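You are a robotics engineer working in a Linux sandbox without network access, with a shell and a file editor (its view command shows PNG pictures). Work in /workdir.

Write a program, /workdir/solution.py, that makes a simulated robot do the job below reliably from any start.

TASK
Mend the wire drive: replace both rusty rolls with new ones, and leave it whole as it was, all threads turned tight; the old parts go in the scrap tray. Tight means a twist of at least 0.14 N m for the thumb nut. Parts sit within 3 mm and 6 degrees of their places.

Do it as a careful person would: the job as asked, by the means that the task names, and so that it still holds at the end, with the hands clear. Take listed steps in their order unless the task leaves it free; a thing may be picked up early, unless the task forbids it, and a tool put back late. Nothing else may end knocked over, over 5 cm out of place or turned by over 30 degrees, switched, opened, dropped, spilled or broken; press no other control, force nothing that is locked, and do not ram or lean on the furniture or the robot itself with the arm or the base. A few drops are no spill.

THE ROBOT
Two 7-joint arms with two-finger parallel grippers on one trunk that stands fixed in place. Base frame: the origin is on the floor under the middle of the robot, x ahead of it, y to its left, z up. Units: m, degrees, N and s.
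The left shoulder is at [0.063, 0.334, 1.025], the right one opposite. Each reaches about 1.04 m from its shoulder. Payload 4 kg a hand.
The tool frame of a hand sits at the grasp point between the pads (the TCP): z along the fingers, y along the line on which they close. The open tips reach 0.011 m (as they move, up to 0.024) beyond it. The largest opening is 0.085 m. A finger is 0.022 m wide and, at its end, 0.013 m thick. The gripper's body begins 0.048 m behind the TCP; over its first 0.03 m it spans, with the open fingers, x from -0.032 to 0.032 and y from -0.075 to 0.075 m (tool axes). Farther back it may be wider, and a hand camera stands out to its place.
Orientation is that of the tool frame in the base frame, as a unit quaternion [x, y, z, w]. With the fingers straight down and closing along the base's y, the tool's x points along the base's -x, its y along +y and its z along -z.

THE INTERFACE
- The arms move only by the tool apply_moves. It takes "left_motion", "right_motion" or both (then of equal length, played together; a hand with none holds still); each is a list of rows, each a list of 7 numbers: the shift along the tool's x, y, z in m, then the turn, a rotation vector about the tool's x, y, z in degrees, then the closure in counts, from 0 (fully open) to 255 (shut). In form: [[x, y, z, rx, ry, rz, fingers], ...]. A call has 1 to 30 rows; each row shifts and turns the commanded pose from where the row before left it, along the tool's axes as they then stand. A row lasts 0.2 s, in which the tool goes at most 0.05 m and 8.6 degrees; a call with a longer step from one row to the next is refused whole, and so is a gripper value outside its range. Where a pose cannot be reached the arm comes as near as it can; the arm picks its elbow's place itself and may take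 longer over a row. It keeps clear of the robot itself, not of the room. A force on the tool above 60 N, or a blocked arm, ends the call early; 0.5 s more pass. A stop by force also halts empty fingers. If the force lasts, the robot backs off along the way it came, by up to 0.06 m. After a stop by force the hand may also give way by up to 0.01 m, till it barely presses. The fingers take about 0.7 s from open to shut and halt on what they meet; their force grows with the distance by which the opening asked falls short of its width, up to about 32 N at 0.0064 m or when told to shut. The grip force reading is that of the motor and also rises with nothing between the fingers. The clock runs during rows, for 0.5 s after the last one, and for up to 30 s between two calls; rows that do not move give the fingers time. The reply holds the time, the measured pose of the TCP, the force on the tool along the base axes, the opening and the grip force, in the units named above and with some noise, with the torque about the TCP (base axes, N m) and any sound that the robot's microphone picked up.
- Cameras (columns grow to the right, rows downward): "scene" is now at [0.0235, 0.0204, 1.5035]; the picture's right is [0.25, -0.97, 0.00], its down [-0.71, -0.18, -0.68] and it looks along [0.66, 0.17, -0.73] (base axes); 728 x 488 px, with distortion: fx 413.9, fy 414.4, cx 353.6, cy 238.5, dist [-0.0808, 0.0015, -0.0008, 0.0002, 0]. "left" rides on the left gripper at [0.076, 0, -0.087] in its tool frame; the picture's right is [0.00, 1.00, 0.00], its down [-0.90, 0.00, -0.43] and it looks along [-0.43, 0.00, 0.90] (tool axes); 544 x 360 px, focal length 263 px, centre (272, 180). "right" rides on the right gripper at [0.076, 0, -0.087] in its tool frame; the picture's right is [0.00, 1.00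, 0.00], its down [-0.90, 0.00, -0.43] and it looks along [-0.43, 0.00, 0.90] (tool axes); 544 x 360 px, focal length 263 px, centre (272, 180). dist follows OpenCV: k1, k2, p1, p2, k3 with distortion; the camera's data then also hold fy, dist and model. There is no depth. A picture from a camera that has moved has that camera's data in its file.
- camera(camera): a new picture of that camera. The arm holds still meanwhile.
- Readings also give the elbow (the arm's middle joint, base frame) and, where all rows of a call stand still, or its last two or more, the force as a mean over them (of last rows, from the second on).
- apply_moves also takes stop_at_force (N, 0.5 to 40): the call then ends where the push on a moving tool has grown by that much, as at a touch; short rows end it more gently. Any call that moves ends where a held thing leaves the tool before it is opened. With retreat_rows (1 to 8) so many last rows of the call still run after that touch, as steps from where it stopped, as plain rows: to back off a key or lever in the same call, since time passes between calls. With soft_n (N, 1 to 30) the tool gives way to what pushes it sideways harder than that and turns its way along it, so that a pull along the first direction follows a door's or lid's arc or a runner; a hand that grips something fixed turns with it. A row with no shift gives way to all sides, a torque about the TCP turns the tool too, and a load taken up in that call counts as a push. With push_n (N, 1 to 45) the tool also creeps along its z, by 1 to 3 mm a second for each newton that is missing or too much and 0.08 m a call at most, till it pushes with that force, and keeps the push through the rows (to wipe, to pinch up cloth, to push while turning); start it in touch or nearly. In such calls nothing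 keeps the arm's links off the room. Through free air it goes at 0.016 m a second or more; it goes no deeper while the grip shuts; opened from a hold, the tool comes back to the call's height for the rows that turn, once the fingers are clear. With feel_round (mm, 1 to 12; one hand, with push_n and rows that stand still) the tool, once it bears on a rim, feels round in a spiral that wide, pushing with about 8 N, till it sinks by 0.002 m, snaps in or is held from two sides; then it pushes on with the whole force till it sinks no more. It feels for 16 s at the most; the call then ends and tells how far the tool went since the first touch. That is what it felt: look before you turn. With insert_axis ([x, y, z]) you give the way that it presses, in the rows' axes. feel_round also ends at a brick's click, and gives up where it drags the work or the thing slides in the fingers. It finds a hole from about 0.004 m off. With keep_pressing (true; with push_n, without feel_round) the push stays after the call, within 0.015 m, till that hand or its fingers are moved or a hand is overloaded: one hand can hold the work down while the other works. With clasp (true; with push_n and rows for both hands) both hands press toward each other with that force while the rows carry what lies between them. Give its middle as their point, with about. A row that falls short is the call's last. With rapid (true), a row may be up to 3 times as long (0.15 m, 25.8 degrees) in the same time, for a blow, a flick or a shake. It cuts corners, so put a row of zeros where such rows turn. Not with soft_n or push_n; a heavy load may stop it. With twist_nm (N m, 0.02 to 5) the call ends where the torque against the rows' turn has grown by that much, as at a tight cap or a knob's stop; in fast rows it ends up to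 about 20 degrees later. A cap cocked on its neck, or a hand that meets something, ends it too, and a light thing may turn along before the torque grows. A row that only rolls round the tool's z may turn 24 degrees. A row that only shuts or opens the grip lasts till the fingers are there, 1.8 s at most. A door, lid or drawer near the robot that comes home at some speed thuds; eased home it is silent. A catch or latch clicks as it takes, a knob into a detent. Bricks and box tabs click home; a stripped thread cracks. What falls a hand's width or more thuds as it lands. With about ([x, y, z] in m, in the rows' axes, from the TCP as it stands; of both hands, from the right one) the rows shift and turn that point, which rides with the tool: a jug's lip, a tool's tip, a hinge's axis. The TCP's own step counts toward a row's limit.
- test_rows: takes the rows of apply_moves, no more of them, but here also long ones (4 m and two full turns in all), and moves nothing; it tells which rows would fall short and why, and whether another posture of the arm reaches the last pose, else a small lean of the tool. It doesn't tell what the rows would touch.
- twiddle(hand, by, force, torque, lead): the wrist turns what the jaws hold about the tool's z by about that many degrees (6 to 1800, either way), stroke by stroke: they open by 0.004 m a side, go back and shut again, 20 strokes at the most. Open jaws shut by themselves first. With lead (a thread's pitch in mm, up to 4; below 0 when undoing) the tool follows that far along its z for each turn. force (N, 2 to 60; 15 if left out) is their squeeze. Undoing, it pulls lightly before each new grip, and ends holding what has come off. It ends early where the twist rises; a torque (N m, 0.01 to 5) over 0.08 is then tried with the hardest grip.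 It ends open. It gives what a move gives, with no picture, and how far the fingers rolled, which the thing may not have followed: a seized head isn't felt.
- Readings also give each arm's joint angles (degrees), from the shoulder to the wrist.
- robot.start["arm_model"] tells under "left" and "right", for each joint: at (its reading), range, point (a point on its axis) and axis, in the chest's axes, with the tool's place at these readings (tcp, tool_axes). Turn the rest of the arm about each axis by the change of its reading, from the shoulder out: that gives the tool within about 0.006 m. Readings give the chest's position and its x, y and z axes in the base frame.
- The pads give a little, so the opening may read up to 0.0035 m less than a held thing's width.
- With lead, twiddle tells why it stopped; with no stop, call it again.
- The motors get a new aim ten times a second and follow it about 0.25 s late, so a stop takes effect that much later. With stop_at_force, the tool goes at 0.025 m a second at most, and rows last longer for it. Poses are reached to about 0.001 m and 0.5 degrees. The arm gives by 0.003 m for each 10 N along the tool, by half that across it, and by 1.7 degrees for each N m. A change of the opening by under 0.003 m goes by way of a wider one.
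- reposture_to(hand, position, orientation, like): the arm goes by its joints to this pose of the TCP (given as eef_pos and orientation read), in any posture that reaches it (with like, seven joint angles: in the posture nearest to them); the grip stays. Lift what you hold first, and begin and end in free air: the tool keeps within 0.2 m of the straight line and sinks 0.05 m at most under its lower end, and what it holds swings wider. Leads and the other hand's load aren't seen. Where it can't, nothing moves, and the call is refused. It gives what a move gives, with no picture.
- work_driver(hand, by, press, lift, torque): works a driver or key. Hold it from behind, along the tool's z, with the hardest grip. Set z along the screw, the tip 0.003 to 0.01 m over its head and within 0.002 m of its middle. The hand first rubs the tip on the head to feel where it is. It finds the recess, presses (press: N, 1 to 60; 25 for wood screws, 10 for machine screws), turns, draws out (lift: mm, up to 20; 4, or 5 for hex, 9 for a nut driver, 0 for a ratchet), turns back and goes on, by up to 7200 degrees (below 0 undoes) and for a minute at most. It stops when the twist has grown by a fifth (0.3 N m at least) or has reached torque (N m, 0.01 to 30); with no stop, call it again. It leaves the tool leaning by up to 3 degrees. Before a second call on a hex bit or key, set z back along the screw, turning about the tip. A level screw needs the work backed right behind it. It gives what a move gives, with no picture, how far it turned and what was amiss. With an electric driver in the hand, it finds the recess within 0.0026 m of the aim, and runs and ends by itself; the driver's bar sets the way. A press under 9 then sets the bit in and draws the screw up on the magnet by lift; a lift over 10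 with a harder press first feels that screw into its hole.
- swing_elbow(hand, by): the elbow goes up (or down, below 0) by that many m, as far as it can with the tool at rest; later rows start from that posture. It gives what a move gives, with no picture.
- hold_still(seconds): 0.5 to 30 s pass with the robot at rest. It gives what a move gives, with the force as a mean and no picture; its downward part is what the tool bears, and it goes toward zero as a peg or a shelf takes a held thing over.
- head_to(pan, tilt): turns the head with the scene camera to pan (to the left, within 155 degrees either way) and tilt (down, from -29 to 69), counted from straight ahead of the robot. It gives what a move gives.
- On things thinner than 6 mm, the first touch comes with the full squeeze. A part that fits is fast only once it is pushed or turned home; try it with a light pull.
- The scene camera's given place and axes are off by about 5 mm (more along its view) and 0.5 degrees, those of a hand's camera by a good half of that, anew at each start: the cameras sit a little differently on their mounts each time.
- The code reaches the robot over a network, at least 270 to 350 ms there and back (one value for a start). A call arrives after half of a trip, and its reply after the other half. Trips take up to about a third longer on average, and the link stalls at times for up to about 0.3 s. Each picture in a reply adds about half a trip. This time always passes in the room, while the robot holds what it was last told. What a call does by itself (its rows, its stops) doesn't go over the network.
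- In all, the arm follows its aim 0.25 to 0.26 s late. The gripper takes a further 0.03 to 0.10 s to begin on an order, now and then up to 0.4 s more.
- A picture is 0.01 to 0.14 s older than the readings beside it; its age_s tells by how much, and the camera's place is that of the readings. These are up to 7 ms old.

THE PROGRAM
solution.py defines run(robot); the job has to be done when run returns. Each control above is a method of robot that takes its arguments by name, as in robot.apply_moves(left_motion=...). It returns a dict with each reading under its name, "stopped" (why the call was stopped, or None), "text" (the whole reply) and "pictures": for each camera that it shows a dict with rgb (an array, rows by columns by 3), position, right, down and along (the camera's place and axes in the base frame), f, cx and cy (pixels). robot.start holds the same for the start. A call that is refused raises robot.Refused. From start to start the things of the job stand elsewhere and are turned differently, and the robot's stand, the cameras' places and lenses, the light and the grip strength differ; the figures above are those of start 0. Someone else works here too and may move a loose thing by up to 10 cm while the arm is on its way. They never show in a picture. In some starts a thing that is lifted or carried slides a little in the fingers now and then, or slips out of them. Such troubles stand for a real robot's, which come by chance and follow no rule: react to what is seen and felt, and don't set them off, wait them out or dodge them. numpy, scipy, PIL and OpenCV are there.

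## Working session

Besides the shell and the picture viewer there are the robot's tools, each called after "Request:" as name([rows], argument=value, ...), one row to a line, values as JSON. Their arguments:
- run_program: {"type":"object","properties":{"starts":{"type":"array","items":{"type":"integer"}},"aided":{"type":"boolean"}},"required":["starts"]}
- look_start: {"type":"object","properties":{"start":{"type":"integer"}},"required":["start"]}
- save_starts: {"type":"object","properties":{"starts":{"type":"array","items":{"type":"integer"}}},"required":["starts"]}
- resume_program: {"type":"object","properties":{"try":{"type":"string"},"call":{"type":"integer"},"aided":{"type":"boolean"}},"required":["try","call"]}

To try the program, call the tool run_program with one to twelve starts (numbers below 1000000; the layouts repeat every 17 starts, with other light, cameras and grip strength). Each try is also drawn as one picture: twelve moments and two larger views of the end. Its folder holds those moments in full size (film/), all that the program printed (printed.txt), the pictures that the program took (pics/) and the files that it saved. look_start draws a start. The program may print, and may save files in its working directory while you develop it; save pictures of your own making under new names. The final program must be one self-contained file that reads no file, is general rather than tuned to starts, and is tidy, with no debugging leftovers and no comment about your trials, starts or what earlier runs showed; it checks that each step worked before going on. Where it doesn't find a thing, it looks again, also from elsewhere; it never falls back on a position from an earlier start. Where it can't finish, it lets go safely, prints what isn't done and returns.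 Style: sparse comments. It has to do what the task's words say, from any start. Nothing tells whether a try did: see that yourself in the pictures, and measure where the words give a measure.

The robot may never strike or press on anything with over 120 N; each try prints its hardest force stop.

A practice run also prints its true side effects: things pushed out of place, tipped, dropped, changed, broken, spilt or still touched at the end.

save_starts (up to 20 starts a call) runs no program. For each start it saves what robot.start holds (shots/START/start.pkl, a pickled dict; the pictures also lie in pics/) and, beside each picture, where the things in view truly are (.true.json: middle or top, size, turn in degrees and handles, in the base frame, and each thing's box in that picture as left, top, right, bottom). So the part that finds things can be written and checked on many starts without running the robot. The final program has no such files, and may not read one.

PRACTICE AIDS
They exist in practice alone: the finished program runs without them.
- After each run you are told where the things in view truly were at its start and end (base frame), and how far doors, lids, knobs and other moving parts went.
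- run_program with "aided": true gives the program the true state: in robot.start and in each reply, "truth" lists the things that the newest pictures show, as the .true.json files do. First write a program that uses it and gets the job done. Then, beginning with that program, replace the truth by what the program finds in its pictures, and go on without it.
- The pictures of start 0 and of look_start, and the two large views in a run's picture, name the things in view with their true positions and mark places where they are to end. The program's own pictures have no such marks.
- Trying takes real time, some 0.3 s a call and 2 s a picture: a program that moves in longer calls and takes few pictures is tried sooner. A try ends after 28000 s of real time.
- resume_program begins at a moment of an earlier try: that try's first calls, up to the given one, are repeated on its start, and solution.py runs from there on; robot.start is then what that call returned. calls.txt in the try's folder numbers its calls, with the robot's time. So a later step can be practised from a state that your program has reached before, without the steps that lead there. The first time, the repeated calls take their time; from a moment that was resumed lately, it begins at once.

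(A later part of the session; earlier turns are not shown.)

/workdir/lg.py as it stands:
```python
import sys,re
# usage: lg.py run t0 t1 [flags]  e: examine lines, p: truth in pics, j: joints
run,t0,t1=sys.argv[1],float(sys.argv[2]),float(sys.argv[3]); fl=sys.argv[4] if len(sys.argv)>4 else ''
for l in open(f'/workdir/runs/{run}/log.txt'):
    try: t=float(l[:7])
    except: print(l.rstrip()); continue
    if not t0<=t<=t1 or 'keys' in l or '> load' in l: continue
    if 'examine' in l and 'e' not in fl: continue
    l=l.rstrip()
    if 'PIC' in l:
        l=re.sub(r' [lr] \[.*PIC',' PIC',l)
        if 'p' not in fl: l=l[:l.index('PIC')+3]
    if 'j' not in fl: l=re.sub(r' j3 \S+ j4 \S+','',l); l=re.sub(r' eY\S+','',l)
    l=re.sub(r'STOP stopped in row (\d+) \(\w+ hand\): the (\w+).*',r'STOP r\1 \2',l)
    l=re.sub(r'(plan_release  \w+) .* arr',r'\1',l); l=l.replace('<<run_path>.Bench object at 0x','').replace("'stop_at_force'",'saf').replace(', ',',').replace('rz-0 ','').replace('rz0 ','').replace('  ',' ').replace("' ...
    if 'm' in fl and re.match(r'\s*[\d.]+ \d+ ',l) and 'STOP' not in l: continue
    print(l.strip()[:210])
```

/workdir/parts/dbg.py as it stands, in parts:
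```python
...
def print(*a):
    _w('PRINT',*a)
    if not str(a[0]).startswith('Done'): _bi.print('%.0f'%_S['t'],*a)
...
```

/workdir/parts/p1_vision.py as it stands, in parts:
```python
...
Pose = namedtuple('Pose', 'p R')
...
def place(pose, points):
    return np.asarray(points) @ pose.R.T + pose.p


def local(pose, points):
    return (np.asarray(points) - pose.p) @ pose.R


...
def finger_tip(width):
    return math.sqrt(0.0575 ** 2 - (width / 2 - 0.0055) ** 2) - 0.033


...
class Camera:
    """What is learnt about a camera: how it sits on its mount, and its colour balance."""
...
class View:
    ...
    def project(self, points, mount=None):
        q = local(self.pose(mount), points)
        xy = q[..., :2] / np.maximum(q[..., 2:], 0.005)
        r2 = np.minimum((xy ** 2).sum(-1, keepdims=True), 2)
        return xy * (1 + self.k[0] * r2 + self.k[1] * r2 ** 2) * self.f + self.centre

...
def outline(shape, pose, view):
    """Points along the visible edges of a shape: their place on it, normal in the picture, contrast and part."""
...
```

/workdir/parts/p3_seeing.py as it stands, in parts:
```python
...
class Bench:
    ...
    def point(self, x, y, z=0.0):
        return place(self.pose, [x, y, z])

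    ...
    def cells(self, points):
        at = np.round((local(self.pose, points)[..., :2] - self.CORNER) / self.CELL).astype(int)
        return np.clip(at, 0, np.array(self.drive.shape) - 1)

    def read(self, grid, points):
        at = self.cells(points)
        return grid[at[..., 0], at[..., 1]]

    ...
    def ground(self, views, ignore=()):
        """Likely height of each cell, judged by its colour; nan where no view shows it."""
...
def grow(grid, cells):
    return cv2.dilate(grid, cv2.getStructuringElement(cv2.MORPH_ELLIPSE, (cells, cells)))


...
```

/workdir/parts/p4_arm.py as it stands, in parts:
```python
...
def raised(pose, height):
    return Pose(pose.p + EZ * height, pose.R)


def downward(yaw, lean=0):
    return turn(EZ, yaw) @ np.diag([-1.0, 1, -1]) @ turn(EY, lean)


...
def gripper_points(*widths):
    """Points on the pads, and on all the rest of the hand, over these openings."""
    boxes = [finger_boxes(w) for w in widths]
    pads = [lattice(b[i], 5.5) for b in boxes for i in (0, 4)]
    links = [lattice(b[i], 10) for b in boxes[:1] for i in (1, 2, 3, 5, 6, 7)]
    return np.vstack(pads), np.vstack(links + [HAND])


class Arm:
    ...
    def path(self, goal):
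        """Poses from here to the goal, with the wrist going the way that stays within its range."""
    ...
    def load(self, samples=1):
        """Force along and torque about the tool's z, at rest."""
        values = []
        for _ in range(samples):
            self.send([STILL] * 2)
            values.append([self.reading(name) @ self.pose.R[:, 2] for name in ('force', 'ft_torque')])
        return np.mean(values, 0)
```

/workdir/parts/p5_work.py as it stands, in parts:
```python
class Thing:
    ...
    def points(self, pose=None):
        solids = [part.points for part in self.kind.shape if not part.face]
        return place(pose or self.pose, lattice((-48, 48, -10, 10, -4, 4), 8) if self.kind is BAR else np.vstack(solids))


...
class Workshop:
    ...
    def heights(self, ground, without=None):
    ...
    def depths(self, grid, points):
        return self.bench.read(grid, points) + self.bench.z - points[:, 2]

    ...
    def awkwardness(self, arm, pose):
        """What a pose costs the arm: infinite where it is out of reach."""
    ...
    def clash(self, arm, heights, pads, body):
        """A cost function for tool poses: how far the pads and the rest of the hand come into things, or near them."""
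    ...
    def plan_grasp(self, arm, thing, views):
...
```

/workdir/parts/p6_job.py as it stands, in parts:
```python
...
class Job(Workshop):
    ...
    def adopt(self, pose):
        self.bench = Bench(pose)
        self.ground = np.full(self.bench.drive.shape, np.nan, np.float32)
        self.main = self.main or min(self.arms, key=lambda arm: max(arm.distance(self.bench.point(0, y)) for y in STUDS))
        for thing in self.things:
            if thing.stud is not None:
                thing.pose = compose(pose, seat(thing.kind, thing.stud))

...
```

```bash
cd /workdir && python3 lg.py 012_start0 775 1300 | awk 'NR<6 || NR>42' | cut -c1-150 | grep -v "rz-30[0-9] g144\|1r g144$" | head -150
```

```text
780.2 336 l [0.2,36.2,117.9] ln0.1 j7 -127 w25.4 F [-0.6,-1.1,0.3] Tz -0.02 14r rz-300 g255
781.5 337 l [0.2,36.2,117.9] ln0.1 j7 -127 w25.4 F [1.5,-1.4,-6.3] Tz 0.01 2r g255
782.8 338 l [0.2,36.2,117.9] ln0.1 j7 -127 w25.4 F [-0.6,0.0,-8.5] Tz 0.06 2r g255
782.8  > holds_on left -> True
789.1 339 l [-0.0,36.8,120.8] ln0.0 j7 128 w37.1 F [-1.0,0.6,0.2] Tz -0.03 15r rz300 g144
870.1 372 l [-0.2,35.6,117.2] ln0.8 j7 146 w25.2 F [5.3,-1.7,-1.2] Tz 0.01 2r g255
871.4 373 l [-0.2,35.6,117.2] ln0.8 j7 146 w25.2 F [6.1,-1.8,-0.9] Tz 0.03 2r g255
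871.4  > holds_on left -> False
872.8 374 l [-0.2,35.6,117.2] ln0.7 j7 146 w25.2 F [4.2,-1.4,-1.3] Tz 0.02 1r g255 {saf: 7} STOP r1 force
879.7 375 l [0.3,35.7,118.3] ln0.1 j7 -66 w25.2 F [15.5,-2.3,-19.0] Tz -0.05 30r rz-230 g255
883.3 376 l [-2.1,37.2,135.9] ln0.5 j7 -133 w25.2 F [0.4,-0.3,-1.2] Tz -0.01 10r rz-71 g255
883.3 377 PIC
883.3  > regard thumb nut [-0.  0. 19.8] askew 0.1 s0.73 True true [-0.1 -0.6 20.7] tilt 0
886.0 378 l [-0.7,36.9,125.1] ln0.1 j7 -132 w25.2 F [-0.3,0.0,-0.4] Tz -0.05 1r g255 {saf: 4}
887.1 379 l [-0.1,35.4,124.1] ln0.1 j7 -132 w25.2 F [0.6,-0.2,0.0] Tz 0.0 1r g255 {saf: 6}
888.1 380 l [-0.2,35.6,124.0] ln0.1 j7 -132 w25.2 F [0.2,0.0,-0.4] Tz 0.03 1r g255 {saf: 6}
889.2 381 l [-0.2,35.5,124.0] ln0.1 j7 -132 w25.2 F [-0.2,0.1,0.0] Tz -0.01 1r g255 {saf: 6}
890.2 382 l [0.4,37.0,123.9] ln0.1 j7 -132 w25.2 F [0.5,0.0,-0.2] Tz -0.03 1r g255 {saf: 6}
891.3 383 l [-0.5,36.9,123.9] ln0.1 j7 -132 w25.2 F [-1.6,-0.8,0.5] Tz 0.01 1r g255 {saf: 6}
892.8 384 l [0.3,36.0,118.8] ln0.1 j7 -132 w25.2 F [0.3,-0.1,0.0] Tz -0.01 1r g255 {saf: 4} STOP r1 force
898.4 385 l [-0.1,36.2,118.7] ln0.9 j7 -131 w25.2 F [1.5,-0.2,-0.3] Tz -0.02 3r g255 {push_n: 6,feel_round: 2} STOP stopped in row 3 (left hand): it s
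907.1 386 l [0.1,36.0,117.6] ln0.8 j7 143 w25.2 F [-2.3,0.4,5.6] Tz 0.02 14r rz300 g255 {push_n: 5,twist_nm: 0.12}
908.2 387 l [0.1,36.0,117.6] ln0.8 j7 143 w25.2 F [-1.3,0.1,3.9] Tz 0.01 1r g255
909.4 388 l [0.1,36.0,117.7] ln0.7 j7 143 w25.2 F [1.3,0.1,-2.4] Tz 0.01 2r g255
910.7 389 l [0.1,36.0,117.7] ln0.7 j7 143 w25.2 F [0.3,-0.7,-2.9] Tz 0.01 2r g255
910.7  > holds_on left -> True
919.5 392 l [-0.1,36.0,117.8] ln0.3 j7 -126 w25.3 F [1.7,1.1,-0.5] Tz -0.02 1r g255
925.0 393 l [0.1,35.7,116.9] ln0.2 j7 129 w25.3 F [-2.1,-2.0,-0.7] Tz 0.01 14r rz300 g255 {twist_nm: 0.1}
933.2 396 l [-0.4,36.4,116.2] ln0.2 j7 -127 w25.0 F [0.4,0.0,0.4] Tz -0.01 1r g255
938.8 397 l [-0.3,35.3,115.5] ln0.3 j7 127 w25.0 F [-1.1,-2.6,0.1] Tz 0.02 14r rz300 g255 {twist_nm: 0.1}
947.1 400 l [0.3,35.6,116.5] ln0.1 j7 -128 w25.3 F [2.0,0.7,0.3] Tz 0.01 1r g255
952.6 401 l [0.3,35.7,115.7] ln0.2 j7 127 w25.3 F [-0.3,-1.1,0.6] Tz 0.0 14r rz300 g255 {twist_nm: 0.1}
961.0 404 l [0.6,35.6,115.1] ln0.1 j7 -126 w25.0 F [-2.6,-0.4,1.2] Tz -0.02 1r g255
966.6 405 l [0.7,35.8,114.2] ln0.1 j7 130 w25.0 F [-0.1,-3.2,0.1] Tz -0.01 14r rz300 g255 {twist_nm: 0.1}
975.0 408 l [0.6,35.6,113.8] ln0.3 j7 -127 w25.2 F [-0.8,0.1,0.3] Tz -0.02 1r g255
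980.6 409 l [0.4,35.8,112.8] ln0.1 j7 130 w25.2 F [-0.5,-1.1,1.4] Tz -0.01 14r rz300 g255 {twist_nm: 0.1}
989.2 412 l [0.5,35.9,113.5] ln0.1 j7 -129 w25.2 F [0.4,0.4,0.0] Tz 0.0 1r g255
996.1 413 l [0.4,35.6,112.5] ln0.1 j7 149 w25.2 F [2.7,0.3,0.5] Tz 0.02 30r rz300 g255 {twist_nm: 0.1}
1004.8 416 l [-0.0,36.0,112.7] ln0.1 j7 -127 w25.2 F [-0.5,-0.2,0.1] Tz 0.02 1r g255
1006.8 417 l [0.4,36.5,112.8] ln0.2 j7 -85 w25.2 F [-0.4,0.6,-0.8] Tz -0.17 30r rz300 g255 {twist_nm: 0.1} STOP r6 torque
1008.1 418 l [0.4,36.5,112.8] ln0.1 j7 -85 w25.2 F [0.0,0.5,0.7] Tz -0.16 2r g255
1009.3 419 l [0.4,36.5,112.8] ln0.1 j7 -85 w25.2 F [-1.1,0.4,0.2] Tz -0.13 2r g255
1010.4 420 l [0.5,36.5,112.8] ln0.2 j7 -83 w25.2 F [1.0,-0.3,0.1] Tz 0.14 1r rz3 g255
1011.6 421 l [0.5,36.5,112.8] ln0.2 j7 -83 w25.2 F [-0.5,-0.7,0.5] Tz 0.18 2r g255
1012.9 422 l [0.5,36.5,112.8] ln0.2 j7 -83 w25.2 F [-0.1,-0.7,0.5] Tz 0.18 2r g255
1013.9 423 l [0.5,36.5,112.8] ln0.2 j7 -80 w25.2 F [0.0,0.7,0.2] Tz 0.23 1r rz3 g255
1015.2 424 l [0.5,36.5,112.8] ln0.1 j7 -80 w25.2 F [0.0,0.1,-0.1] Tz 0.15 2r g255
1016.5 425 l [0.5,36.5,112.8] ln0.1 j7 -80 w25.2 F [0.7,-0.1,-1.0] Tz 0.2 2r g255
1017.5 426 l [0.5,36.5,112.8] ln0.1 j7 -77 w25.2 F [1.1,0.3,0.1] Tz 0.2 1r rz3 g255
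1018.8 427 l [0.5,36.5,112.8] ln0.1 j7 -77 w25.2 F [0.6,-0.3,-0.1] Tz 0.19 2r g255
1020.0 428 l [0.5,36.5,112.8] ln0.1 j7 -77 w25.2 F [1.1,0.5,-0.2] Tz 0.16 2r g255
1021.1 429 l [0.5,36.5,112.8] ln0.1 j7 -75 w25.2 F [-0.4,-0.5,-0.3] Tz 0.22 1r rz3 g255
1022.3 430 l [0.5,36.5,112.8] ln0.1 j7 -75 w25.2 F [-0.3,1.5,-0.1] Tz 0.21 2r g255
1023.6 431 l [0.5,36.5,112.8] ln0.1 j7 -75 w25.2 F [-0.6,0.4,-0.5] Tz 0.18 2r g255
1024.8 432 l [0.5,36.5,112.8] ln0.1 j7 -75 w25.2 F [-0.1,-0.2,0.1] Tz 0.17 2r g255
1026.1 433 l [0.5,36.5,112.8] ln0.1 j7 -75 w25.2 F [-1.2,-0.2,0.3] Tz 0.18 2r g255
1027.4 434 l [0.5,36.5,112.8] ln0.1 j7 -75 w25.2 F [0.6,-0.1,-0.1] Tz 0.2 2r g255
1027.4  > tighten left -> True
1030.9 436 l [0.7,36.5,147.7] ln0.1 j7 -76 w37.0 F [-0.1,0.7,-0.1] Tz -0.02 2r g144 {saf: 7}
1030.9 437 PIC
1030.9  > fit is_seated <[-0.0,36.0,93.0] tilt0> Fit(<[0.3,35.8,92.7] tilt3> s0.72 v0.70) [0.7039 0.2061 0.8336] mount
1030.9  > is_seated thumb nut 0.036 [v437] -> True
1030.9 PRINT Done: screw the left thumb nut on tight.
1035.8 438 l [-183.7,-106.2,108.7] ln12.1 j7 -1 w84.7 F [-0.1,0.1,0.0] Tz -0.01 13r rz84 g1
1035.8 439 PIC
1035.8  > guesses thumb nut v439 -> [<[-137.1,-117.4,15.2] tilt2>]
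1040.4 440 l [-155.9,-107.6,122.8] ln11.0 j7 51 w84.7 F [0.5,0.5,0.0] Tz 0.0 13r rz80 g1
1040.4 441 PIC
1040.4  > settled thumb nut <[-137.2,-118.1,8.4] tilt4> [v439 v441] -> <[-137.5,-118.4,9.0] tilt0>
1040.4  > confirm thumb nut <[-137.1,-117.4,15.2] tilt2> v439 -> [left [v439 v441]]
1040.4  > plan_grasp left thumb nut [v439 v441] -> <[-137.5,-118.4,28.0] tilt180>
1045.6 442 l [-138.7,-117.6,77.8] ln0.6 j7 56 w37.3 F [0.3,-0.3,-0.1] Tz 0.05 4r rz-4 g144
1045.6 443 PIC
1045.6  > settled thumb nut <[-137.6,-118.3,8.7] tilt1> [v439 v441 v443] -> <[-137.5,-118.4,9.0] tilt0>
1048.5 444 l [-137.1,-119.6,50.3] ln0.1 j7 56 w37.3 F [0.0,0.4,0.2] Tz 0.01 1r g144 {saf: 5}
1049.5 445 l [-137.6,-118.3,50.3] ln0.4 j7 57 w37.3 F [-0.2,1.1,0.8] Tz 0.02 1r g144 {saf: 6}
1051.2 446 l [-137.7,-118.6,27.8] ln0.4 j7 57 w37.3 F [-0.5,-0.1,-0.2] Tz 0.01 1r g144 {saf: 4}
1052.5 447 l [-137.9,-118.6,27.8] ln0.4 j7 57 w26.0 F [-0.2,-0.9,0.5] Tz -0.03 1r g255
1054.6 448 l [-137.7,-118.0,58.1] ln0.5 j7 56 w26.0 F [0.6,-0.5,-1.2] Tz -0.02 1r g255 {saf: 7}
1054.6 449 PIC
1054.6  > regard thumb nut [-0.5 0. 18.8] askew 0.5 s0.62 True true [ 0.4 -0.1 19.9] tilt 1
1062.0 450 l [0.7,-35.7,134.7] ln0.4 j7 -132 w26.0 F [0.9,-0.2,-0.3] Tz 0.0 29r rz-208 g255
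1062.0 451 PIC
1062.0  > regard thumb nut [-0.5 -0. 17.9] askew 0.5 s0.71 True true [-0.4 -0.6 18.5] tilt 1
1063.9 452 l [0.6,-35.3,124.6] ln0.2 j7 -131 w26.0 F [-0.6,0.3,-0.9] Tz 0.01 1r g255 {saf: 4}
1065.0 453 l [-0.6,-35.8,124.6] ln0.3 j7 -131 w26.0 F [0.9,0.2,-0.7] Tz 0.0 1r g255 {saf: 6}
1066.5 454 l [0.2,-36.1,117.5] ln0.4 j7 -131 w26.0 F [3.4,0.7,-0.3] Tz -0.01 1r g255 {saf: 4} STOP r1 force
1075.2 455 l [0.3,-36.3,116.6] ln0.3 j7 149 w26.0 F [1.0,-1.1,4.5] Tz 0.0 14r rz300 g255 {push_n: 5,twist_nm: 0.12}
1076.3 456 l [0.3,-36.3,116.6] ln0.3 j7 149 w26.0 F [2.6,-0.8,3.2] Tz 0.01 1r g255
1077.6 457 l [0.3,-36.3,116.6] ln0.1 j7 149 w26.0 F [6.2,-1.8,-3.9] Tz 0.02 2r g255
1078.8 458 l [0.3,-36.3,116.6] ln0.1 j7 149 w26.0 F [5.2,-1.6,-2.6] Tz 0.0 2r g255
1078.8  > holds_on left -> True
1087.9 461 l [0.4,-36.0,117.1] ln0.3 j7 -131 w25.9 F [0.6,1.4,0.2] Tz -0.01 1r g255
1093.5 462 l [0.3,-36.4,116.3] ln0.0 j7 131 w25.9 F [-2.9,-3.2,-0.3] Tz -0.01 14r rz300 g255 {twist_nm: 0.1}
1100.6 464 l [-0.3,-35.4,115.4] ln0.3 j7 -130 w36.9 F [0.0,-0.5,0.9] Tz 0.0 1r rz1 g144
1102.0 465 l [-0.3,-35.2,115.3] ln0.3 j7 -130 w26.2 F [-0.2,0.0,-0.8] Tz 0.03 1r g255
1107.7 466 l [-0.9,-36.4,114.5] ln0.2 j7 133 w26.2 F [-2.0,-3.0,-0.4] Tz 0.03 14r rz300 g255 {twist_nm: 0.1}
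1115.3 468 l [0.4,-35.9,116.1] ln0.4 j7 -133 w37.1 F [0.2,0.7,0.7] Tz 0.0 1r rz1 g144
1116.5 469 l [0.3,-35.9,116.1] ln0.4 j7 -133 w26.3 F [-0.7,0.2,-0.1] Tz 0.0 1r g255
1122.2 470 l [0.1,-36.4,115.3] ln0.3 j7 131 w26.3 F [0.2,-3.1,1.4] Tz 0.02 14r rz300 g255 {twist_nm: 0.1}
1130.6 473 l [-0.4,-35.5,115.5] ln0.3 j7 -132 w26.2 F [-0.5,1.8,2.4] Tz -0.01 1r g255
1136.3 474 l [-0.7,-36.5,114.7] ln0.2 j7 134 w26.2 F [1.0,-2.3,1.8] Tz -0.05 14r rz300 g255 {twist_nm: 0.1}
1144.8 477 l [-0.1,-35.8,114.6] ln0.1 j7 -130 w25.9 F [1.6,1.3,-0.2] Tz -0.03 1r g255
1150.4 478 l [-0.2,-36.5,113.8] ln0.3 j7 134 w25.9 F [1.3,-2.3,1.2] Tz -0.03 14r rz300 g255 {twist_nm: 0.1}
1157.8 480 l [0.6,-35.5,112.7] ln0.1 j7 -130 w36.7 F [-0.6,0.1,-0.4] Tz 0.01 1r rz1 g144
1159.1 481 l [-0.1,-35.8,112.8] ln0.1 j7 -130 w26.0 F [-2.4,-0.8,0.3] Tz 0.01 1r g255
1165.9 482 l [-0.0,-36.6,111.9] ln0.2 j7 155 w26.0 F [-1.3,-3.1,0.1] Tz 0.02 30r rz300 g255 {twist_nm: 0.1}
1173.3 484 l [-0.1,-35.7,112.8] ln0.1 j7 -130 w36.5 F [-0.2,-0.6,-0.1] Tz 0.0 1r rz1 g144
1174.6 485 l [-0.1,-35.6,112.8] ln0.1 j7 -129 w25.9 F [-1.3,-0.4,0.5] Tz -0.03 1r g255
1176.6 486 l [0.4,-35.3,112.6] ln0.2 j7 -86 w25.9 F [0.4,1.6,0.2] Tz -0.11 30r rz300 g255 {twist_nm: 0.1} STOP r6 torque
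1177.9 487 l [0.4,-35.3,112.6] ln0.3 j7 -86 w25.9 F [0.2,0.7,-0.1] Tz -0.14 2r g255
1179.1 488 l [0.4,-35.3,112.6] ln0.3 j7 -86 w25.9 F [0.4,0.4,0.2] Tz -0.1 2r g255
1180.2 489 l [0.4,-35.3,112.6] ln0.2 j7 -84 w25.9 F [0.8,0.7,-0.1] Tz 0.14 1r rz3 g255
1181.4 490 l [0.4,-35.3,112.6] ln0.3 j7 -84 w25.9 F [0.1,0.2,-0.3] Tz 0.13 2r g255
1182.7 491 l [0.4,-35.3,112.6] ln0.3 j7 -84 w25.9 F [0.3,0.1,-0.5] Tz 0.15 2r g255
1183.7 492 l [0.4,-35.3,112.6] ln0.2 j7 -81 w25.9 F [-1.2,0.6,-0.2] Tz 0.19 1r rz3 g255
1185.0 493 l [0.4,-35.3,112.6] ln0.3 j7 -81 w25.9 F [-0.2,-0.6,0.3] Tz 0.21 2r g255
1186.2 494 l [0.4,-35.3,112.6] ln0.2 j7 -81 w25.9 F [0.9,-0.1,-0.4] Tz 0.18 2r g255
1187.5 495 l [0.4,-35.3,112.6] ln0.2 j7 -81 w25.9 F [-0.2,0.2,0.1] Tz 0.18 2r g255
1188.8 496 l [0.4,-35.3,112.6] ln0.2 j7 -81 w25.9 F [0.4,0.0,1.0] Tz 0.17 2r g255
1190.0 497 l [0.4,-35.3,112.6] ln0.2 j7 -81 w25.9 F [0.1,0.1,-0.7] Tz 0.19 2r g255
1191.1 498 l [0.5,-35.3,112.6] ln0.2 j7 -79 w25.9 F [0.3,-1.7,0.9] Tz 0.16 1r rz3 g255
1192.3 499 l [0.5,-35.3,112.6] ln0.2 j7 -79 w25.9 F [0.5,-0.3,0.0] Tz 0.22 2r g255
1193.6 500 l [0.5,-35.3,112.6] ln0.2 j7 -79 w25.9 F [1.1,0.4,-0.5] Tz 0.18 2r g255
1194.8 501 l [0.5,-35.3,112.6] ln0.2 j7 -79 w25.9 F [0.7,-0.4,0.4] Tz 0.16 2r g255
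1196.1 502 l [0.5,-35.3,112.6] ln0.2 j7 -79 w25.9 F [0.6,0.2,0.0] Tz 0.15 2r g255
1197.3 503 l [0.5,-35.3,112.6] ln0.2 j7 -79 w25.9 F [0.6,-1.0,0.0] Tz 0.16 2r g255
1198.4 504 l [0.5,-35.3,112.6] ln0.3 j7 -76 w25.9 F [0.2,0.1,-0.2] Tz 0.19 1r rz3 g255
1199.6 505 l [0.5,-35.3,112.6] ln0.3 j7 -76 w25.9 F [0.5,0.2,-0.5] Tz 0.23 2r g255
1200.9 506 l [0.5,-35.3,112.6] ln0.3 j7 -76 w25.9 F [-1.1,0.2,-0.2] Tz 0.23 2r g255
1202.2 507 l [0.5,-35.3,112.6] ln0.3 j7 -76 w25.9 F [-0.9,-0.4,0.0] Tz 0.21 2r g255
1203.4 508 l [0.5,-35.3,112.6] ln0.3 j7 -76 w25.9 F [-0.4,-0.1,0.1] Tz 0.22 2r g255
1204.7 509 l [0.5,-35.3,112.6] ln0.3 j7 -76 w25.9 F [-0.9,0.4,0.3] Tz 0.23 2r g255
1204.7  > tighten left -> True
1208.2 511 l [-0.0,-35.4,148.5] ln0.3 j7 -77 w36.9 F [-0.3,0.3,0.1] Tz 0.02 2r g144 {saf: 7}
1208.2 512 PIC
1208.2  > fit is_seated <[-0.0,-36.0,93.0] tilt0> Fit(<[0.4,-36.3,92.5] tilt3> s0.68 v0.70) [0.7039 0.134 0.8334] mount
1208.2  > is_seated thumb nut -0.036 [v512] -> True
1208.2 PRINT Done: screw the right thumb nut on tight.
1212.8 513 l [-126.9,163.8,128.2] ln11.9 j7 15 w85.2 F [0.1,0.0,0.0] Tz -0.01 12r rz57 g1
1212.8 514 PIC
1212.8  > find_tray [v514] -> <[-81.9,172.2,-0.0] tilt0>
1212.8  > rolls_in_tray v514 -> [<[-71.1,149.6,12.5] tilt5> <[-90.8,194.3,11.7] tilt9>]
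1217.0 515 l [-39.8,12.7,200.1] ln10.1 j7 24 w85.2 F [-0.7,-0.8,0.7] Tz 0.01 10r rz39 g1
1217.0 516 PIC
1217.0  > fit is_seated <[-0.0,36.0,93.0] tilt0> Fit(<[0.1,36.2,92.7] tilt2> s0.77 v0.71) [0.7037 0.2065 0.8335] mount
1217.0  > is_seated thumb nut 0.036 [v516] -> True
1217.0  > fit is_seated <[-0.0,-36.0,93.0] tilt0> Fit(<[0.2,-35.5,95.6] tilt1> s0.64 v0.71) [0.7037 0.1348 0.8364] mount
1220.2 517 l [-22.3,-23.2,184.2] ln9.3 j7 49 w85.2 F [-1.2,-0.3,0.0] Tz -0.01 8r rz40 g1
1220.2 518 PIC
```

```bash
cd /workdir && python3 lg.py 012_start13 0 50 j | cut -c1-170; python3 lg.py 012_start13 350 620 m | cut -c1-170 | grep -v "STOP r. force"
```

```text
0.0  > find_drive v0 -> <[502.8,-479.7,740.2] tilt0>
0.0 PRINT Done: find the drive.
5.1 1 l [-559.9,234.7,330.0] ln0.0 j3 16 j4 100 j7 -3 eY256 w85.3 F [-0.2,-0.1,-0.4] Tz 0.02 19r rz-135 g0
10.2 2 r [-47.9,-20.1,258.3] ln11.9 j3 7 j4 107 j7 -19 eY-172 w85.3 F [-0.6,0.9,-0.3] Tz -0.02 20r rz-140 g1
10.2 3 PIC
10.2  > find_drive v3 -> <[9.4,5.6,4.4] tilt0>
14.7 4 r [9.9,-25.1,178.1] ln0.3 j3 -7 j4 91 j7 58 eY-153 w85.3 F [-0.2,0.8,-0.3] Tz -0.01 13r rz-80 g1
14.7 5 PIC
17.6 6 r [-7.2,-19.0,175.9] ln0.1 j3 2 j4 94 j7 22 eY-132 w85.3 F [-0.3,-0.4,0.9] Tz 0.0 7r rz40 g1
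17.6 7 PIC
22.2 8 r [-23.0,11.4,173.4] ln12.5 j3 27 j4 108 j7 -69 eY-96 w85.3 F [-0.2,0.1,0.6] Tz -0.01 15r rz100 g1
22.2 9 PIC
25.3 10 r [14.3,26.1,176.7] ln0.5 j3 36 j4 86 j7 -105 eY-27 w85.3 F [-0.1,-0.3,-1.5] Tz 0.02 8r rz40 g1
25.3 11 PIC
25.3  > fit measure <[0.0,0.0,0.0] tilt0> Fit(<[0.5,-1.5,-4.4] tilt0> s0.63 v0.61) [ 0.5127 -0.4838 0.7403] mount [ 1.2 -1.1 4.  1.3 2.4 -0.9]
25.3 PRINT Done: measure the drive.
30.4 12 r [-112.4,-221.3,228.0] ln11.8 j3 34 j4 126 j7 -14 eY-223 w85.3 F [-0.3,-0.7,0.1] Tz 0.01 14r rz-80 g1
30.4 13 PIC
30.4  > find_tray [v13] -> None
30.4  > guesses new roll v13 -> [<[-134.3,-17.5,6.2] tilt1> <[48.0,-218.2,13.5] tilt35>]
30.4  > guesses new roll v13 -> [<[48.0,-218.2,13.5] tilt35>]
34.4 14 r [-127.2,-50.8,229.6] ln10.0 j3 20 j4 120 j7 2 eY-198 w85.3 F [-0.4,1.1,0.3] Tz 0.01 9r rz-40 g1
34.4 15 PIC
34.4  > find_tray [v15] -> <[-100.0,215.8,0.0] tilt0>
38.2 16 r [-81.0,145.1,231.4] ln10.1 j3 11 j4 94 j7 5 eY-87 w85.3 F [0.2,-0.6,-0.1] Tz -0.04 10r rz-20 g1
38.2 17 PIC
38.2  > find_tray [v17] -> <[-100.2,212.0,0.0] tilt0>
38.2 PRINT Done: look over the bench.
44.9 18 r [-0.2,34.6,136.5] ln0.1 j3 50 j4 93 j7 -120 eY30 w37.2 F [-0.4,0.2,-0.3] Tz 0.01 23r rz165 g144
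46.0 19 r [0.2,36.0,134.6] ln0.2 j3 50 j4 92 j7 -120 eY32 w37.2 F [-0.7,0.0,0.0] Tz 0.0 1r g144 {saf: 6}
47.8 20 r [0.3,36.4,112.4] ln0.2 j3 49 j4 94 j7 -119 eY37 w37.2 F [-0.3,0.6,-0.4] Tz -0.04 1r g144 {saf: 5}
48.8 21 r [0.2,36.4,112.6] ln0.2 j3 49 j4 94 j7 -119 eY37 w37.2 F [0.4,0.1,0.0] Tz 0.02 1r g144
352.8  > settled keeper bar <[-0.2,-0.0,80.0] tilt7> [v141 v143] -> <[-0.2,-0.0,80.0] tilt7>
352.8  > confirm keeper bar <[-0.3,-0.2,81.8] tilt4> v141 -> [right [v141 v143]]
352.8  > plan_grasp right keeper bar [v141 v143] -> <[-0.2,-0.0,101.1] tilt180>
359.6  > settled keeper bar <[-0.2,-0.0,80.3] tilt6> [v141 v143 v145] -> <[-0.2,-0.0,80.3] tilt6>
367.4  > regard keeper bar [ 0.4 0. 22.3] askew 0.7 s0.67 True true [ 0.8 -0. 23.4] tilt 0
367.4  > plan_release right -> <[-110.0,-100.0,27.2] tilt179>
371.1  > regard keeper bar [ 0.9 0. 22.2] askew 0.3 s0.83 True true [ 0.4 0.3 22.2] tilt 1
378.4  > settled keeper bar <[-108.6,-98.9,6.2] tilt1> [v157] -> <[-109.4,-99.6,4.1] tilt0>
378.4 PRINT Done: take the keeper bar off.
382.9  > guesses rusty roll v160 -> [<[-0.1,36.0,68.4] tilt2> <[-0.1,36.0,68.4] tilt2> <[-0.1,36.0,68.3] tilt2>]
382.9  > settled rusty roll <[-0.0,36.0,68.6] tilt2> [v160] -> <[-0.0,36.0,69.0] tilt0>
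382.9  > confirm rusty roll <[-0.1,36.0,68.4] tilt2> v160 -> [right [v160]]
382.9  > plan_grasp right rusty roll [v160] -> <[-0.4,34.7,86.4] tilt170>
387.1  > settled rusty roll <[0.3,36.1,70.2] tilt2> [v160 v162] -> <[-0.0,36.0,69.0] tilt0>
395.2  > regard rusty roll [-2.3 0. 16.1] askew 10.1 s0.67 True true [-2.4 -0.2 17.1] tilt 0
395.2  > plan_release right -> <[-101.0,192.1,32.4] tilt170>
399.3  > regard rusty roll [-2.4 0. 15. ] askew 10.6 s0.72 True true [-2.2 0. 16.5] tilt 20
399.3  > fit scrap <[-100.2,212.0,0.0] tilt0> Fit(<[-99.9,211.7,0.1] tilt0> s0.80 v0.66) [ 0.5915 -0.2634 0.7404] mount
406.8  > rolls_in_tray v174 -> [<[-98.2,187.1,10.9] tilt1>]
406.8 PRINT Done: put the left rusty roll in the scrap tray.
411.5  > guesses rusty roll v176 -> [<[-0.1,-36.0,68.4] tilt2> <[-0.1,-36.0,68.4] tilt2> <[-0.1,-36.0,68.3] tilt1>]
411.5  > settled rusty roll <[-0.2,-36.0,68.2] tilt1> [v176] -> <[0.0,-36.0,69.0] tilt0>
411.5  > confirm rusty roll <[-0.1,-36.0,68.4] tilt2> v176 -> [right [v176]]
411.5  > plan_grasp right rusty roll [v176] -> <[0.0,-36.0,86.3] tilt180>
416.5  > settled rusty roll <[0.1,-35.9,69.7] tilt2> [v176 v178] -> <[0.0,-36.0,69.0] tilt0>
425.3  > regard rusty roll [ 0.5 0. 17.9] askew 0.4 s0.65 True true [ 1.3 -0.5 18.7] tilt 0
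425.3  > plan_release right -> <[-100.1,239.5,31.5] tilt170>
430.5  > regard rusty roll [ 0.  0. 17.6] askew 0.8 s0.68 True true [ 1.2 -0.6 18.7] tilt 10
430.5  > fit scrap <[-100.2,212.0,0.0] tilt0> Fit(<[-99.9,210.4,0.0] tilt0> s0.54 v0.74) [ 0.5907 -0.2643 0.7403] mount
438.6  > rolls_in_tray v190 -> [<[-97.9,186.3,10.2] tilt1> <[-98.8,237.2,11.1] tilt1>]
438.6 PRINT Done: put the right rusty roll in the scrap tray.
443.9  > guesses new roll v192 -> [<[-134.6,-18.2,2.0] tilt4> <[-134.6,-18.2,1.9] tilt3>]
448.5  > settled new roll <[-134.2,-17.5,6.5] tilt1> [v192 v194] -> <[-134.4,-17.5,6.0] tilt0>
448.5  > confirm new roll <[-134.6,-18.2,2.0] tilt4> v192 -> [right [v192 v194]]
448.5  > plan_grasp right new roll [v192 v194] -> <[-134.4,-17.5,23.3] tilt180>
455.2  > settled new roll <[-133.9,-17.9,7.3] tilt1> [v192 v194 v196] -> <[-134.2,-18.2,6.1] tilt0>
464.4  > regard new roll [ 0.  0. 17.8] askew 0.4 s0.85 True true [-0.1 -0.1 18.9] tilt 0
467.9  > regard new roll [ 0.1 0. 17. ] askew 0.6 s0.81 True true [-0.7 -0. 19. ] tilt 0
479.0  > fit is_seated <[-0.0,36.0,69.0] tilt0> Fit(<[0.3,35.6,69.2] tilt0> s0.86 v1.00) [ 0.5381 -0.4588 0.8095] mount
479.0  > is_seated new roll 0.036 [v211] -> True
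479.0 PRINT Done: fit the left new roll.
483.7  > guesses new roll v213 -> [<[46.6,-218.1,18.0] tilt37>]
488.2  > settled new roll <[46.6,-218.2,16.8] tilt36> [v213 v215] -> <[46.6,-218.2,16.8] tilt36>
488.2  > confirm new roll <[46.6,-218.1,18.0] tilt37> v213 -> [right [v213 v215]]
488.2  > plan_grasp right new roll [v213 v215] -> <[46.6,-223.9,34.5] tilt144>
492.9  > settled new roll <[46.5,-218.3,17.1] tilt37> [v213 v215 v217] -> <[46.5,-218.3,17.1] tilt37>
501.6  > regard new roll [ 4.5 -0. 20.8] askew 0.4 s0.57 True true [ 6.1 -0.7 19.3] tilt 37
508.3  > regard new roll [ 6.6 0. 17.7] askew 0.6 s0.74 True true [ 6.3 -0.2 19.2] tilt 1
508.3 PRINT Trying again: the new roll has slid in the fingers.
508.3  > plan_release right -> <[-114.9,-11.1,24.3] tilt179>
514.0  > regard new roll [ 6.4 -0. 18. ] askew 1.3 s0.71 True true [ 6.3 0.7 19.2] tilt 0
522.0  > settled new roll <[-108.5,-15.6,6.5] tilt1> [v231] -> <[-108.6,-15.6,6.0] tilt0>
528.7  > guesses new roll v234 -> [<[-108.6,-15.6,3.2] tilt3> <[-108.5,-15.6,3.4] tilt3>]
533.1  > settled new roll <[-108.2,-16.2,6.3] tilt1> [v234 v236] -> <[-108.2,-16.3,6.0] tilt0>
533.1  > confirm new roll <[-108.6,-15.6,3.2] tilt3> v234 -> [right [v234 v236]]
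533.1  > plan_grasp right new roll [v234 v236] -> <[-108.2,-16.3,23.4] tilt180>
539.2  > settled new roll <[-108.2,-16.0,6.7] tilt1> [v234 v236 v238] -> <[-108.2,-16.1,6.1] tilt0>
549.0  > regard new roll [ 0.6 -0. 15.7] askew 0.6 s0.76 True true [ 0.6 -0.2 17.5] tilt 0
553.9  > regard new roll [ 0.5 0. 15.1] askew 0.1 s0.74 True true [-0.1 0.2 17.3] tilt 0
568.1  > fit is_seated <[0.0,-36.0,69.0] tilt0> Fit(<[0.3,-36.2,68.6] tilt1> s0.85 v1.00) [ 0.4873 -0.5096 0.8089] mount
568.1  > is_seated new roll -0.036 [v256] -> True
568.1 PRINT Done: fit the right new roll.
572.4  > guesses keeper bar v258 -> [<[-109.2,-99.6,6.6] tilt3> <[-109.3,-99.5,6.7] tilt4> <[-72.8,-63.6,7.7] tilt1> <[-146.0,-135.9,5.7] tilt4>]
578.0  > settled keeper bar <[-109.0,-99.5,4.3] tilt0> [v258 v260] -> <[-109.0,-99.5,4.1] tilt0>
578.0  > confirm keeper bar <[-109.2,-99.6,6.6] tilt3> v258 -> [right [v258 v260]]
578.0  > plan_grasp right keeper bar [v258 v260] -> <[-109.0,-99.5,25.1] tilt180>
584.0  > settled keeper bar <[-109.2,-99.4,4.0] tilt6> [v258 v260 v262] -> <[-109.2,-99.4,4.0] tilt6>
591.7  > regard keeper bar [-0.3 0. 21.5] askew 0.2 s0.86 True true [-1. -0.1 22.5] tilt 0
595.2  > regard keeper bar [-1.  0. 23.4] askew 0.8 s0.69 True true [-0. -0. 22.8] tilt 1
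607.7  > fit is_seated <[0.0,0.0,79.0] tilt0> Fit(<[0.4,0.2,79.2] tilt0> s0.83 v1.00) [ 0.513 -0.484  0.8195] mount
607.7  > is_seated keeper bar 0 [v278] -> True
607.7 PRINT Done: put the keeper bar back.
611.5  > guesses thumb nut v280 -> []
616.0  > guesses thumb nut v282 -> [<[-110.5,54.0,3.0] tilt8> <[-110.3,54.1,3.5] tilt7>]
619.5  > guesses thumb nut v284 -> [<[-108.3,53.0,13.9] tilt2> <[-108.4,52.9,13.8] tilt1>]
619.5  > settled thumb nut <[-108.3,53.0,14.8] tilt1> [v284] -> <[-108.3,52.9,15.2] tilt0>
619.5  > confirm thumb nut <[-110.5,54.0,3.0] tilt8> v282 -> [right [v284]]
619.5  > plan_grasp right thumb nut [v284] -> <[-108.3,52.9,34.2] tilt180>
```

```bash
cd /workdir && grep keys runs/012_start0/log.txt | head -1 | cut -c1-900; python3 lg.py 012_start13 180 200 m | cut -c1-150 | grep settled; cat > rp.py <<'E'
"""offline replay helpers: S = solution namespace; job(run) and view(run,n)"""
import json,glob,pickle,types,re,numpy as np,cv2
from scipy.spatial.transform import Rotation
P=['p1_vision.py','p2_things.py','p3_seeing.py','p4_arm.py','p5_work.py','p6_job.py']
S=types.ModuleType('S'); exec(compile('\n\n'.join(open('/workdir/parts/'+n).read() for n in P),'sol','exec'),S.__dict__)
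np.set_printoptions(suppress=True,precision=3,linewidth=200)
def recs(run):
    R=json.load(open(f'/workdir/runs/{run}/views.json'))
    F=[f for f in sorted(glob.glob(f'/workdir/runs/{run}/pics/*.png'),key=lambda f:int(f.split('/')[-1].split('_')[0])) if '/000_' not in f and 'scene' not in f]
    for r,f in zip(R,F): r['file']=f
    return {r['n']:r for r in R if 'file' in r}
def view(r,cam=None):
    d=json.load(open(r['file'][:-4]+'.json')); d['rgb']=cv2.imread(r['file'])[...,::-1]
    cam=cam or S.Camera(r['side']); cam.mount=np.array(r['mount'])
    return S.View(d,cam,S.Pose(np.array(r['p']),Rotation.from_quat(r['q']).as_matrix()),r['w'])
def job(run,r):
    k=int(run.split('start')[1])%17
    j=S.Job(types.SimpleNamespace(start=pickle.load(open(f'/workdir/shots/{k}/start.pkl','rb'))))
    j.adopt(S.Pose(*map(np.array,r['bench']))); return j
def draw(v,items,scale=2):
    im=cv2.resize(np.clip(v.rgb,0,255).astype(np.uint8)[...,::-1].copy(),None,fx=scale,fy=scale,interpolation=cv2.INTER_CUBIC)
    for shape,pose in items:
        sp=S.outline(shape,pose,v)[0]
        for p in v.project(S.place(pose,sp)): cv2.circle(im,tuple(int(x) for x in (p+0.5)*scale),1,(0,255,255),-1)
    return im
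E
cat > tmp/a1.py <<'E'
import sys; sys.path.insert(0,'/workdir')
from rp import *
run='012_start0'; R=recs(run); r=R[222]; j=job(run,r); v=view(r)
t=j.new[1]; t.pose=S.Pose(j.bench.point(-0.0848,0.0194,0.006),np.eye(3))
g=j.bench.ground([v],[t.points()])
im=np.clip(np.nan_to_num(g,nan=0.1)*2500,0,255).astype(np.uint8)[::-1,::-1][90:260,170:340]
cv2.imwrite('tmp/o.png',np.hstack([cv2.cvtColor(cv2.resize(im,(360,360),interpolation=0),cv2.COLOR_GRAY2BGR),cv2.imread(r['file'])]))
E
python3 tmp/a1.py
```

```text
   5.2 keys ['stopped', 'text', 'time_s', 'left_eef_pos', 'left_orientation', 'left_force', 'left_ft_torque', 'left_grip_width', 'left_finger_force', 'left_joint angles', 'left_elbow', 'right_eef_pos', 'right_orientation', 'right_force', 'right_ft_torque', 'right_grip_width', 'right_finger_force', 'right_joint angles', 'right_elbow', "right joints allow a turn about the tool's z of", 'chest position', 'chest axes', 'head pan, tilt', 'truth', 'pictures']
188.7  > settled thumb nut <[-108.6,52.6,9.1] tilt5> [v77] -> <[-108.7,52.4,9.0] tilt0>
```

View /workdir/tmp/o.png

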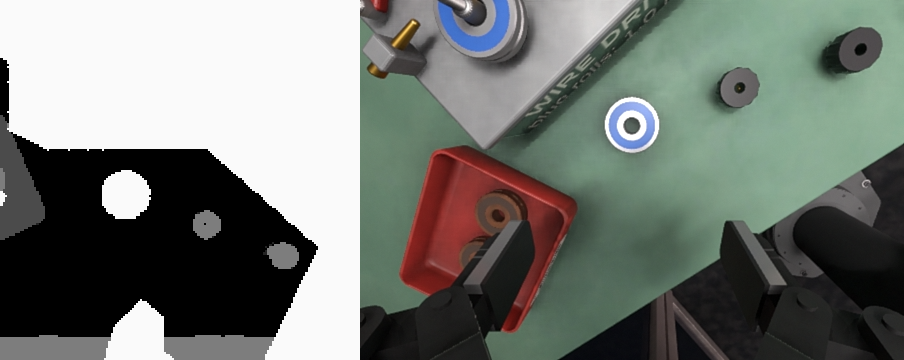

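```bash
cd /workdir && cat >> tmp/a1.py <<'E'
for x in j.things:
    if x is not t: x.pose=None
import time; t0=time.time()
arm=j.arms[0]; j.ground=np.nan_to_num(g,nan=0.05)
for dz in (0,0.0001,-0.0001):
    t.pose=S.Pose(j.bench.point(-0.0848,0.0194,0.006+dz),np.eye(3))
    G=j.plan_grasp(arm,t,[v]); print(S.local(j.bench.pose,G.p)*1000,time.time()-t0)
print(S.finger_tip(0.04),S.finger_tip(0.051))
pads,body=S.gripper_points(0.051,0.04); print(pads[:,2].max())
E
python3 tmp/a1.py; grep -n "new roll" runs/012_start0/log.txt | sed -n 1,3p | cut -c1-200
```

```text
[-84.8    19.4    27.342] 0.27850961685180664
[-84.8    19.4    27.442] 0.5493745803833008
[-84.8    19.4    27.242] 0.8437366485595703
0.022641710972974224 0.020909646632119562
0.022641710972974224
23:  31.1   > examine new roll <[-86.0, 20.0, 6.0] tilt0> [v13] -> Fit(<[-84.2, 20.1, 6.9] tilt1> s0.87 v1.00) 
24:  31.1   > examine new roll <[-68.0, -136.0, 6.0] tilt0> [v13] -> Fit(<[-67.2, -135.2, 4.2] tilt0> s0.97 v1.00) 
25:  31.1   > examine new roll <[-0.0, 36.0, 69.0] tilt0> [v13] -> Fit(<[-0.0, 36.0, 69.0] tilt0> s0.00 v0.00) 
```

```bash
cd /workdir && cat >> tmp/a1.py <<'E'
H=j.heights(np.nan_to_num(g),t); c=j.bench.cells(t.pose.p); sub=H[c[0]-22:c[0]+23,c[1]-22:c[1]+23]; print(np.unique(sub,return_counts=True))
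cl=j.clash(arm,H,pads,body)
for d in (0,0.002,0.004):
    P_=S.raised(G,-d); print(d,cl(P_,100),j.awkwardness(arm,P_),[ (j.depths(S.grow(H,k),S.place(P_,pts))+m).max().round(4) for k,pts,m in((3,pads,0),(7,pads,0),(13,pads,0),(7,body,.003),(13,body,.003))])
print(G.R)
E
python3 tmp/a1.py | tail -8
```

```text
0.022641710972974224
(array([0.   , 0.054], dtype=float32), array([1980,   45]))
0 0.332873809422137 0.332873809422137 [np.float64(-0.0046), np.float64(-0.0046), np.float64(-0.0046), np.float64(-0.0002), np.float64(-0.0002)]
0.002 2.408303143839538 0.3328742192583216 [np.float64(-0.0026), np.float64(-0.0026), np.float64(-0.0026), np.float64(0.0018), np.float64(0.0018)]
0.004 3.367245274939878 0.33287462833318004 [np.float64(-0.0006), np.float64(-0.0006), np.float64(-0.0006), np.float64(0.0038), np.float64(0.0038)]
[[ 0.966  0.257  0.   ]
 [ 0.257 -0.966  0.   ]
 [ 0.     0.    -1.   ]]
```

```bash
cd /workdir && cat >> tmp/a1.py <<'E'
print('--')
for a in range(150,215,15):
    P_=S.Pose(G.p-[0,0,0.004],S.downward(a)); pts=S.place(P_,body); D=j.depths(S.grow(H,13),pts); i=D.argmax()
    print(a,round(cl(P_,100),2),round(j.awkwardness(arm,P_),2),D[i].round(4),body[i]*1000,S.local(j.bench.pose,pts[i])*1000)
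E
python3 tmp/a1.py | tail -5
```

```text
150 inf 0.44 0.0277 [ 14.   -45.5   -3.09] [-49.98   51.863  26.332]
165 5.74 0.41 0.0127 [-16.    60.5  -14.09] [-115.822  -34.949   37.332]
180 4.56 0.37 0.0127 [-16.    60.5  -14.09] [-100.699  -41.127   37.332]
195 3.37 0.33 0.0008 [ 19.   52.1 -30. ] [-52.887 -25.954  53.242]
210 inf 0.31 0.0277 [14.   45.5  -3.09] [-49.871 -12.946  26.332]
```

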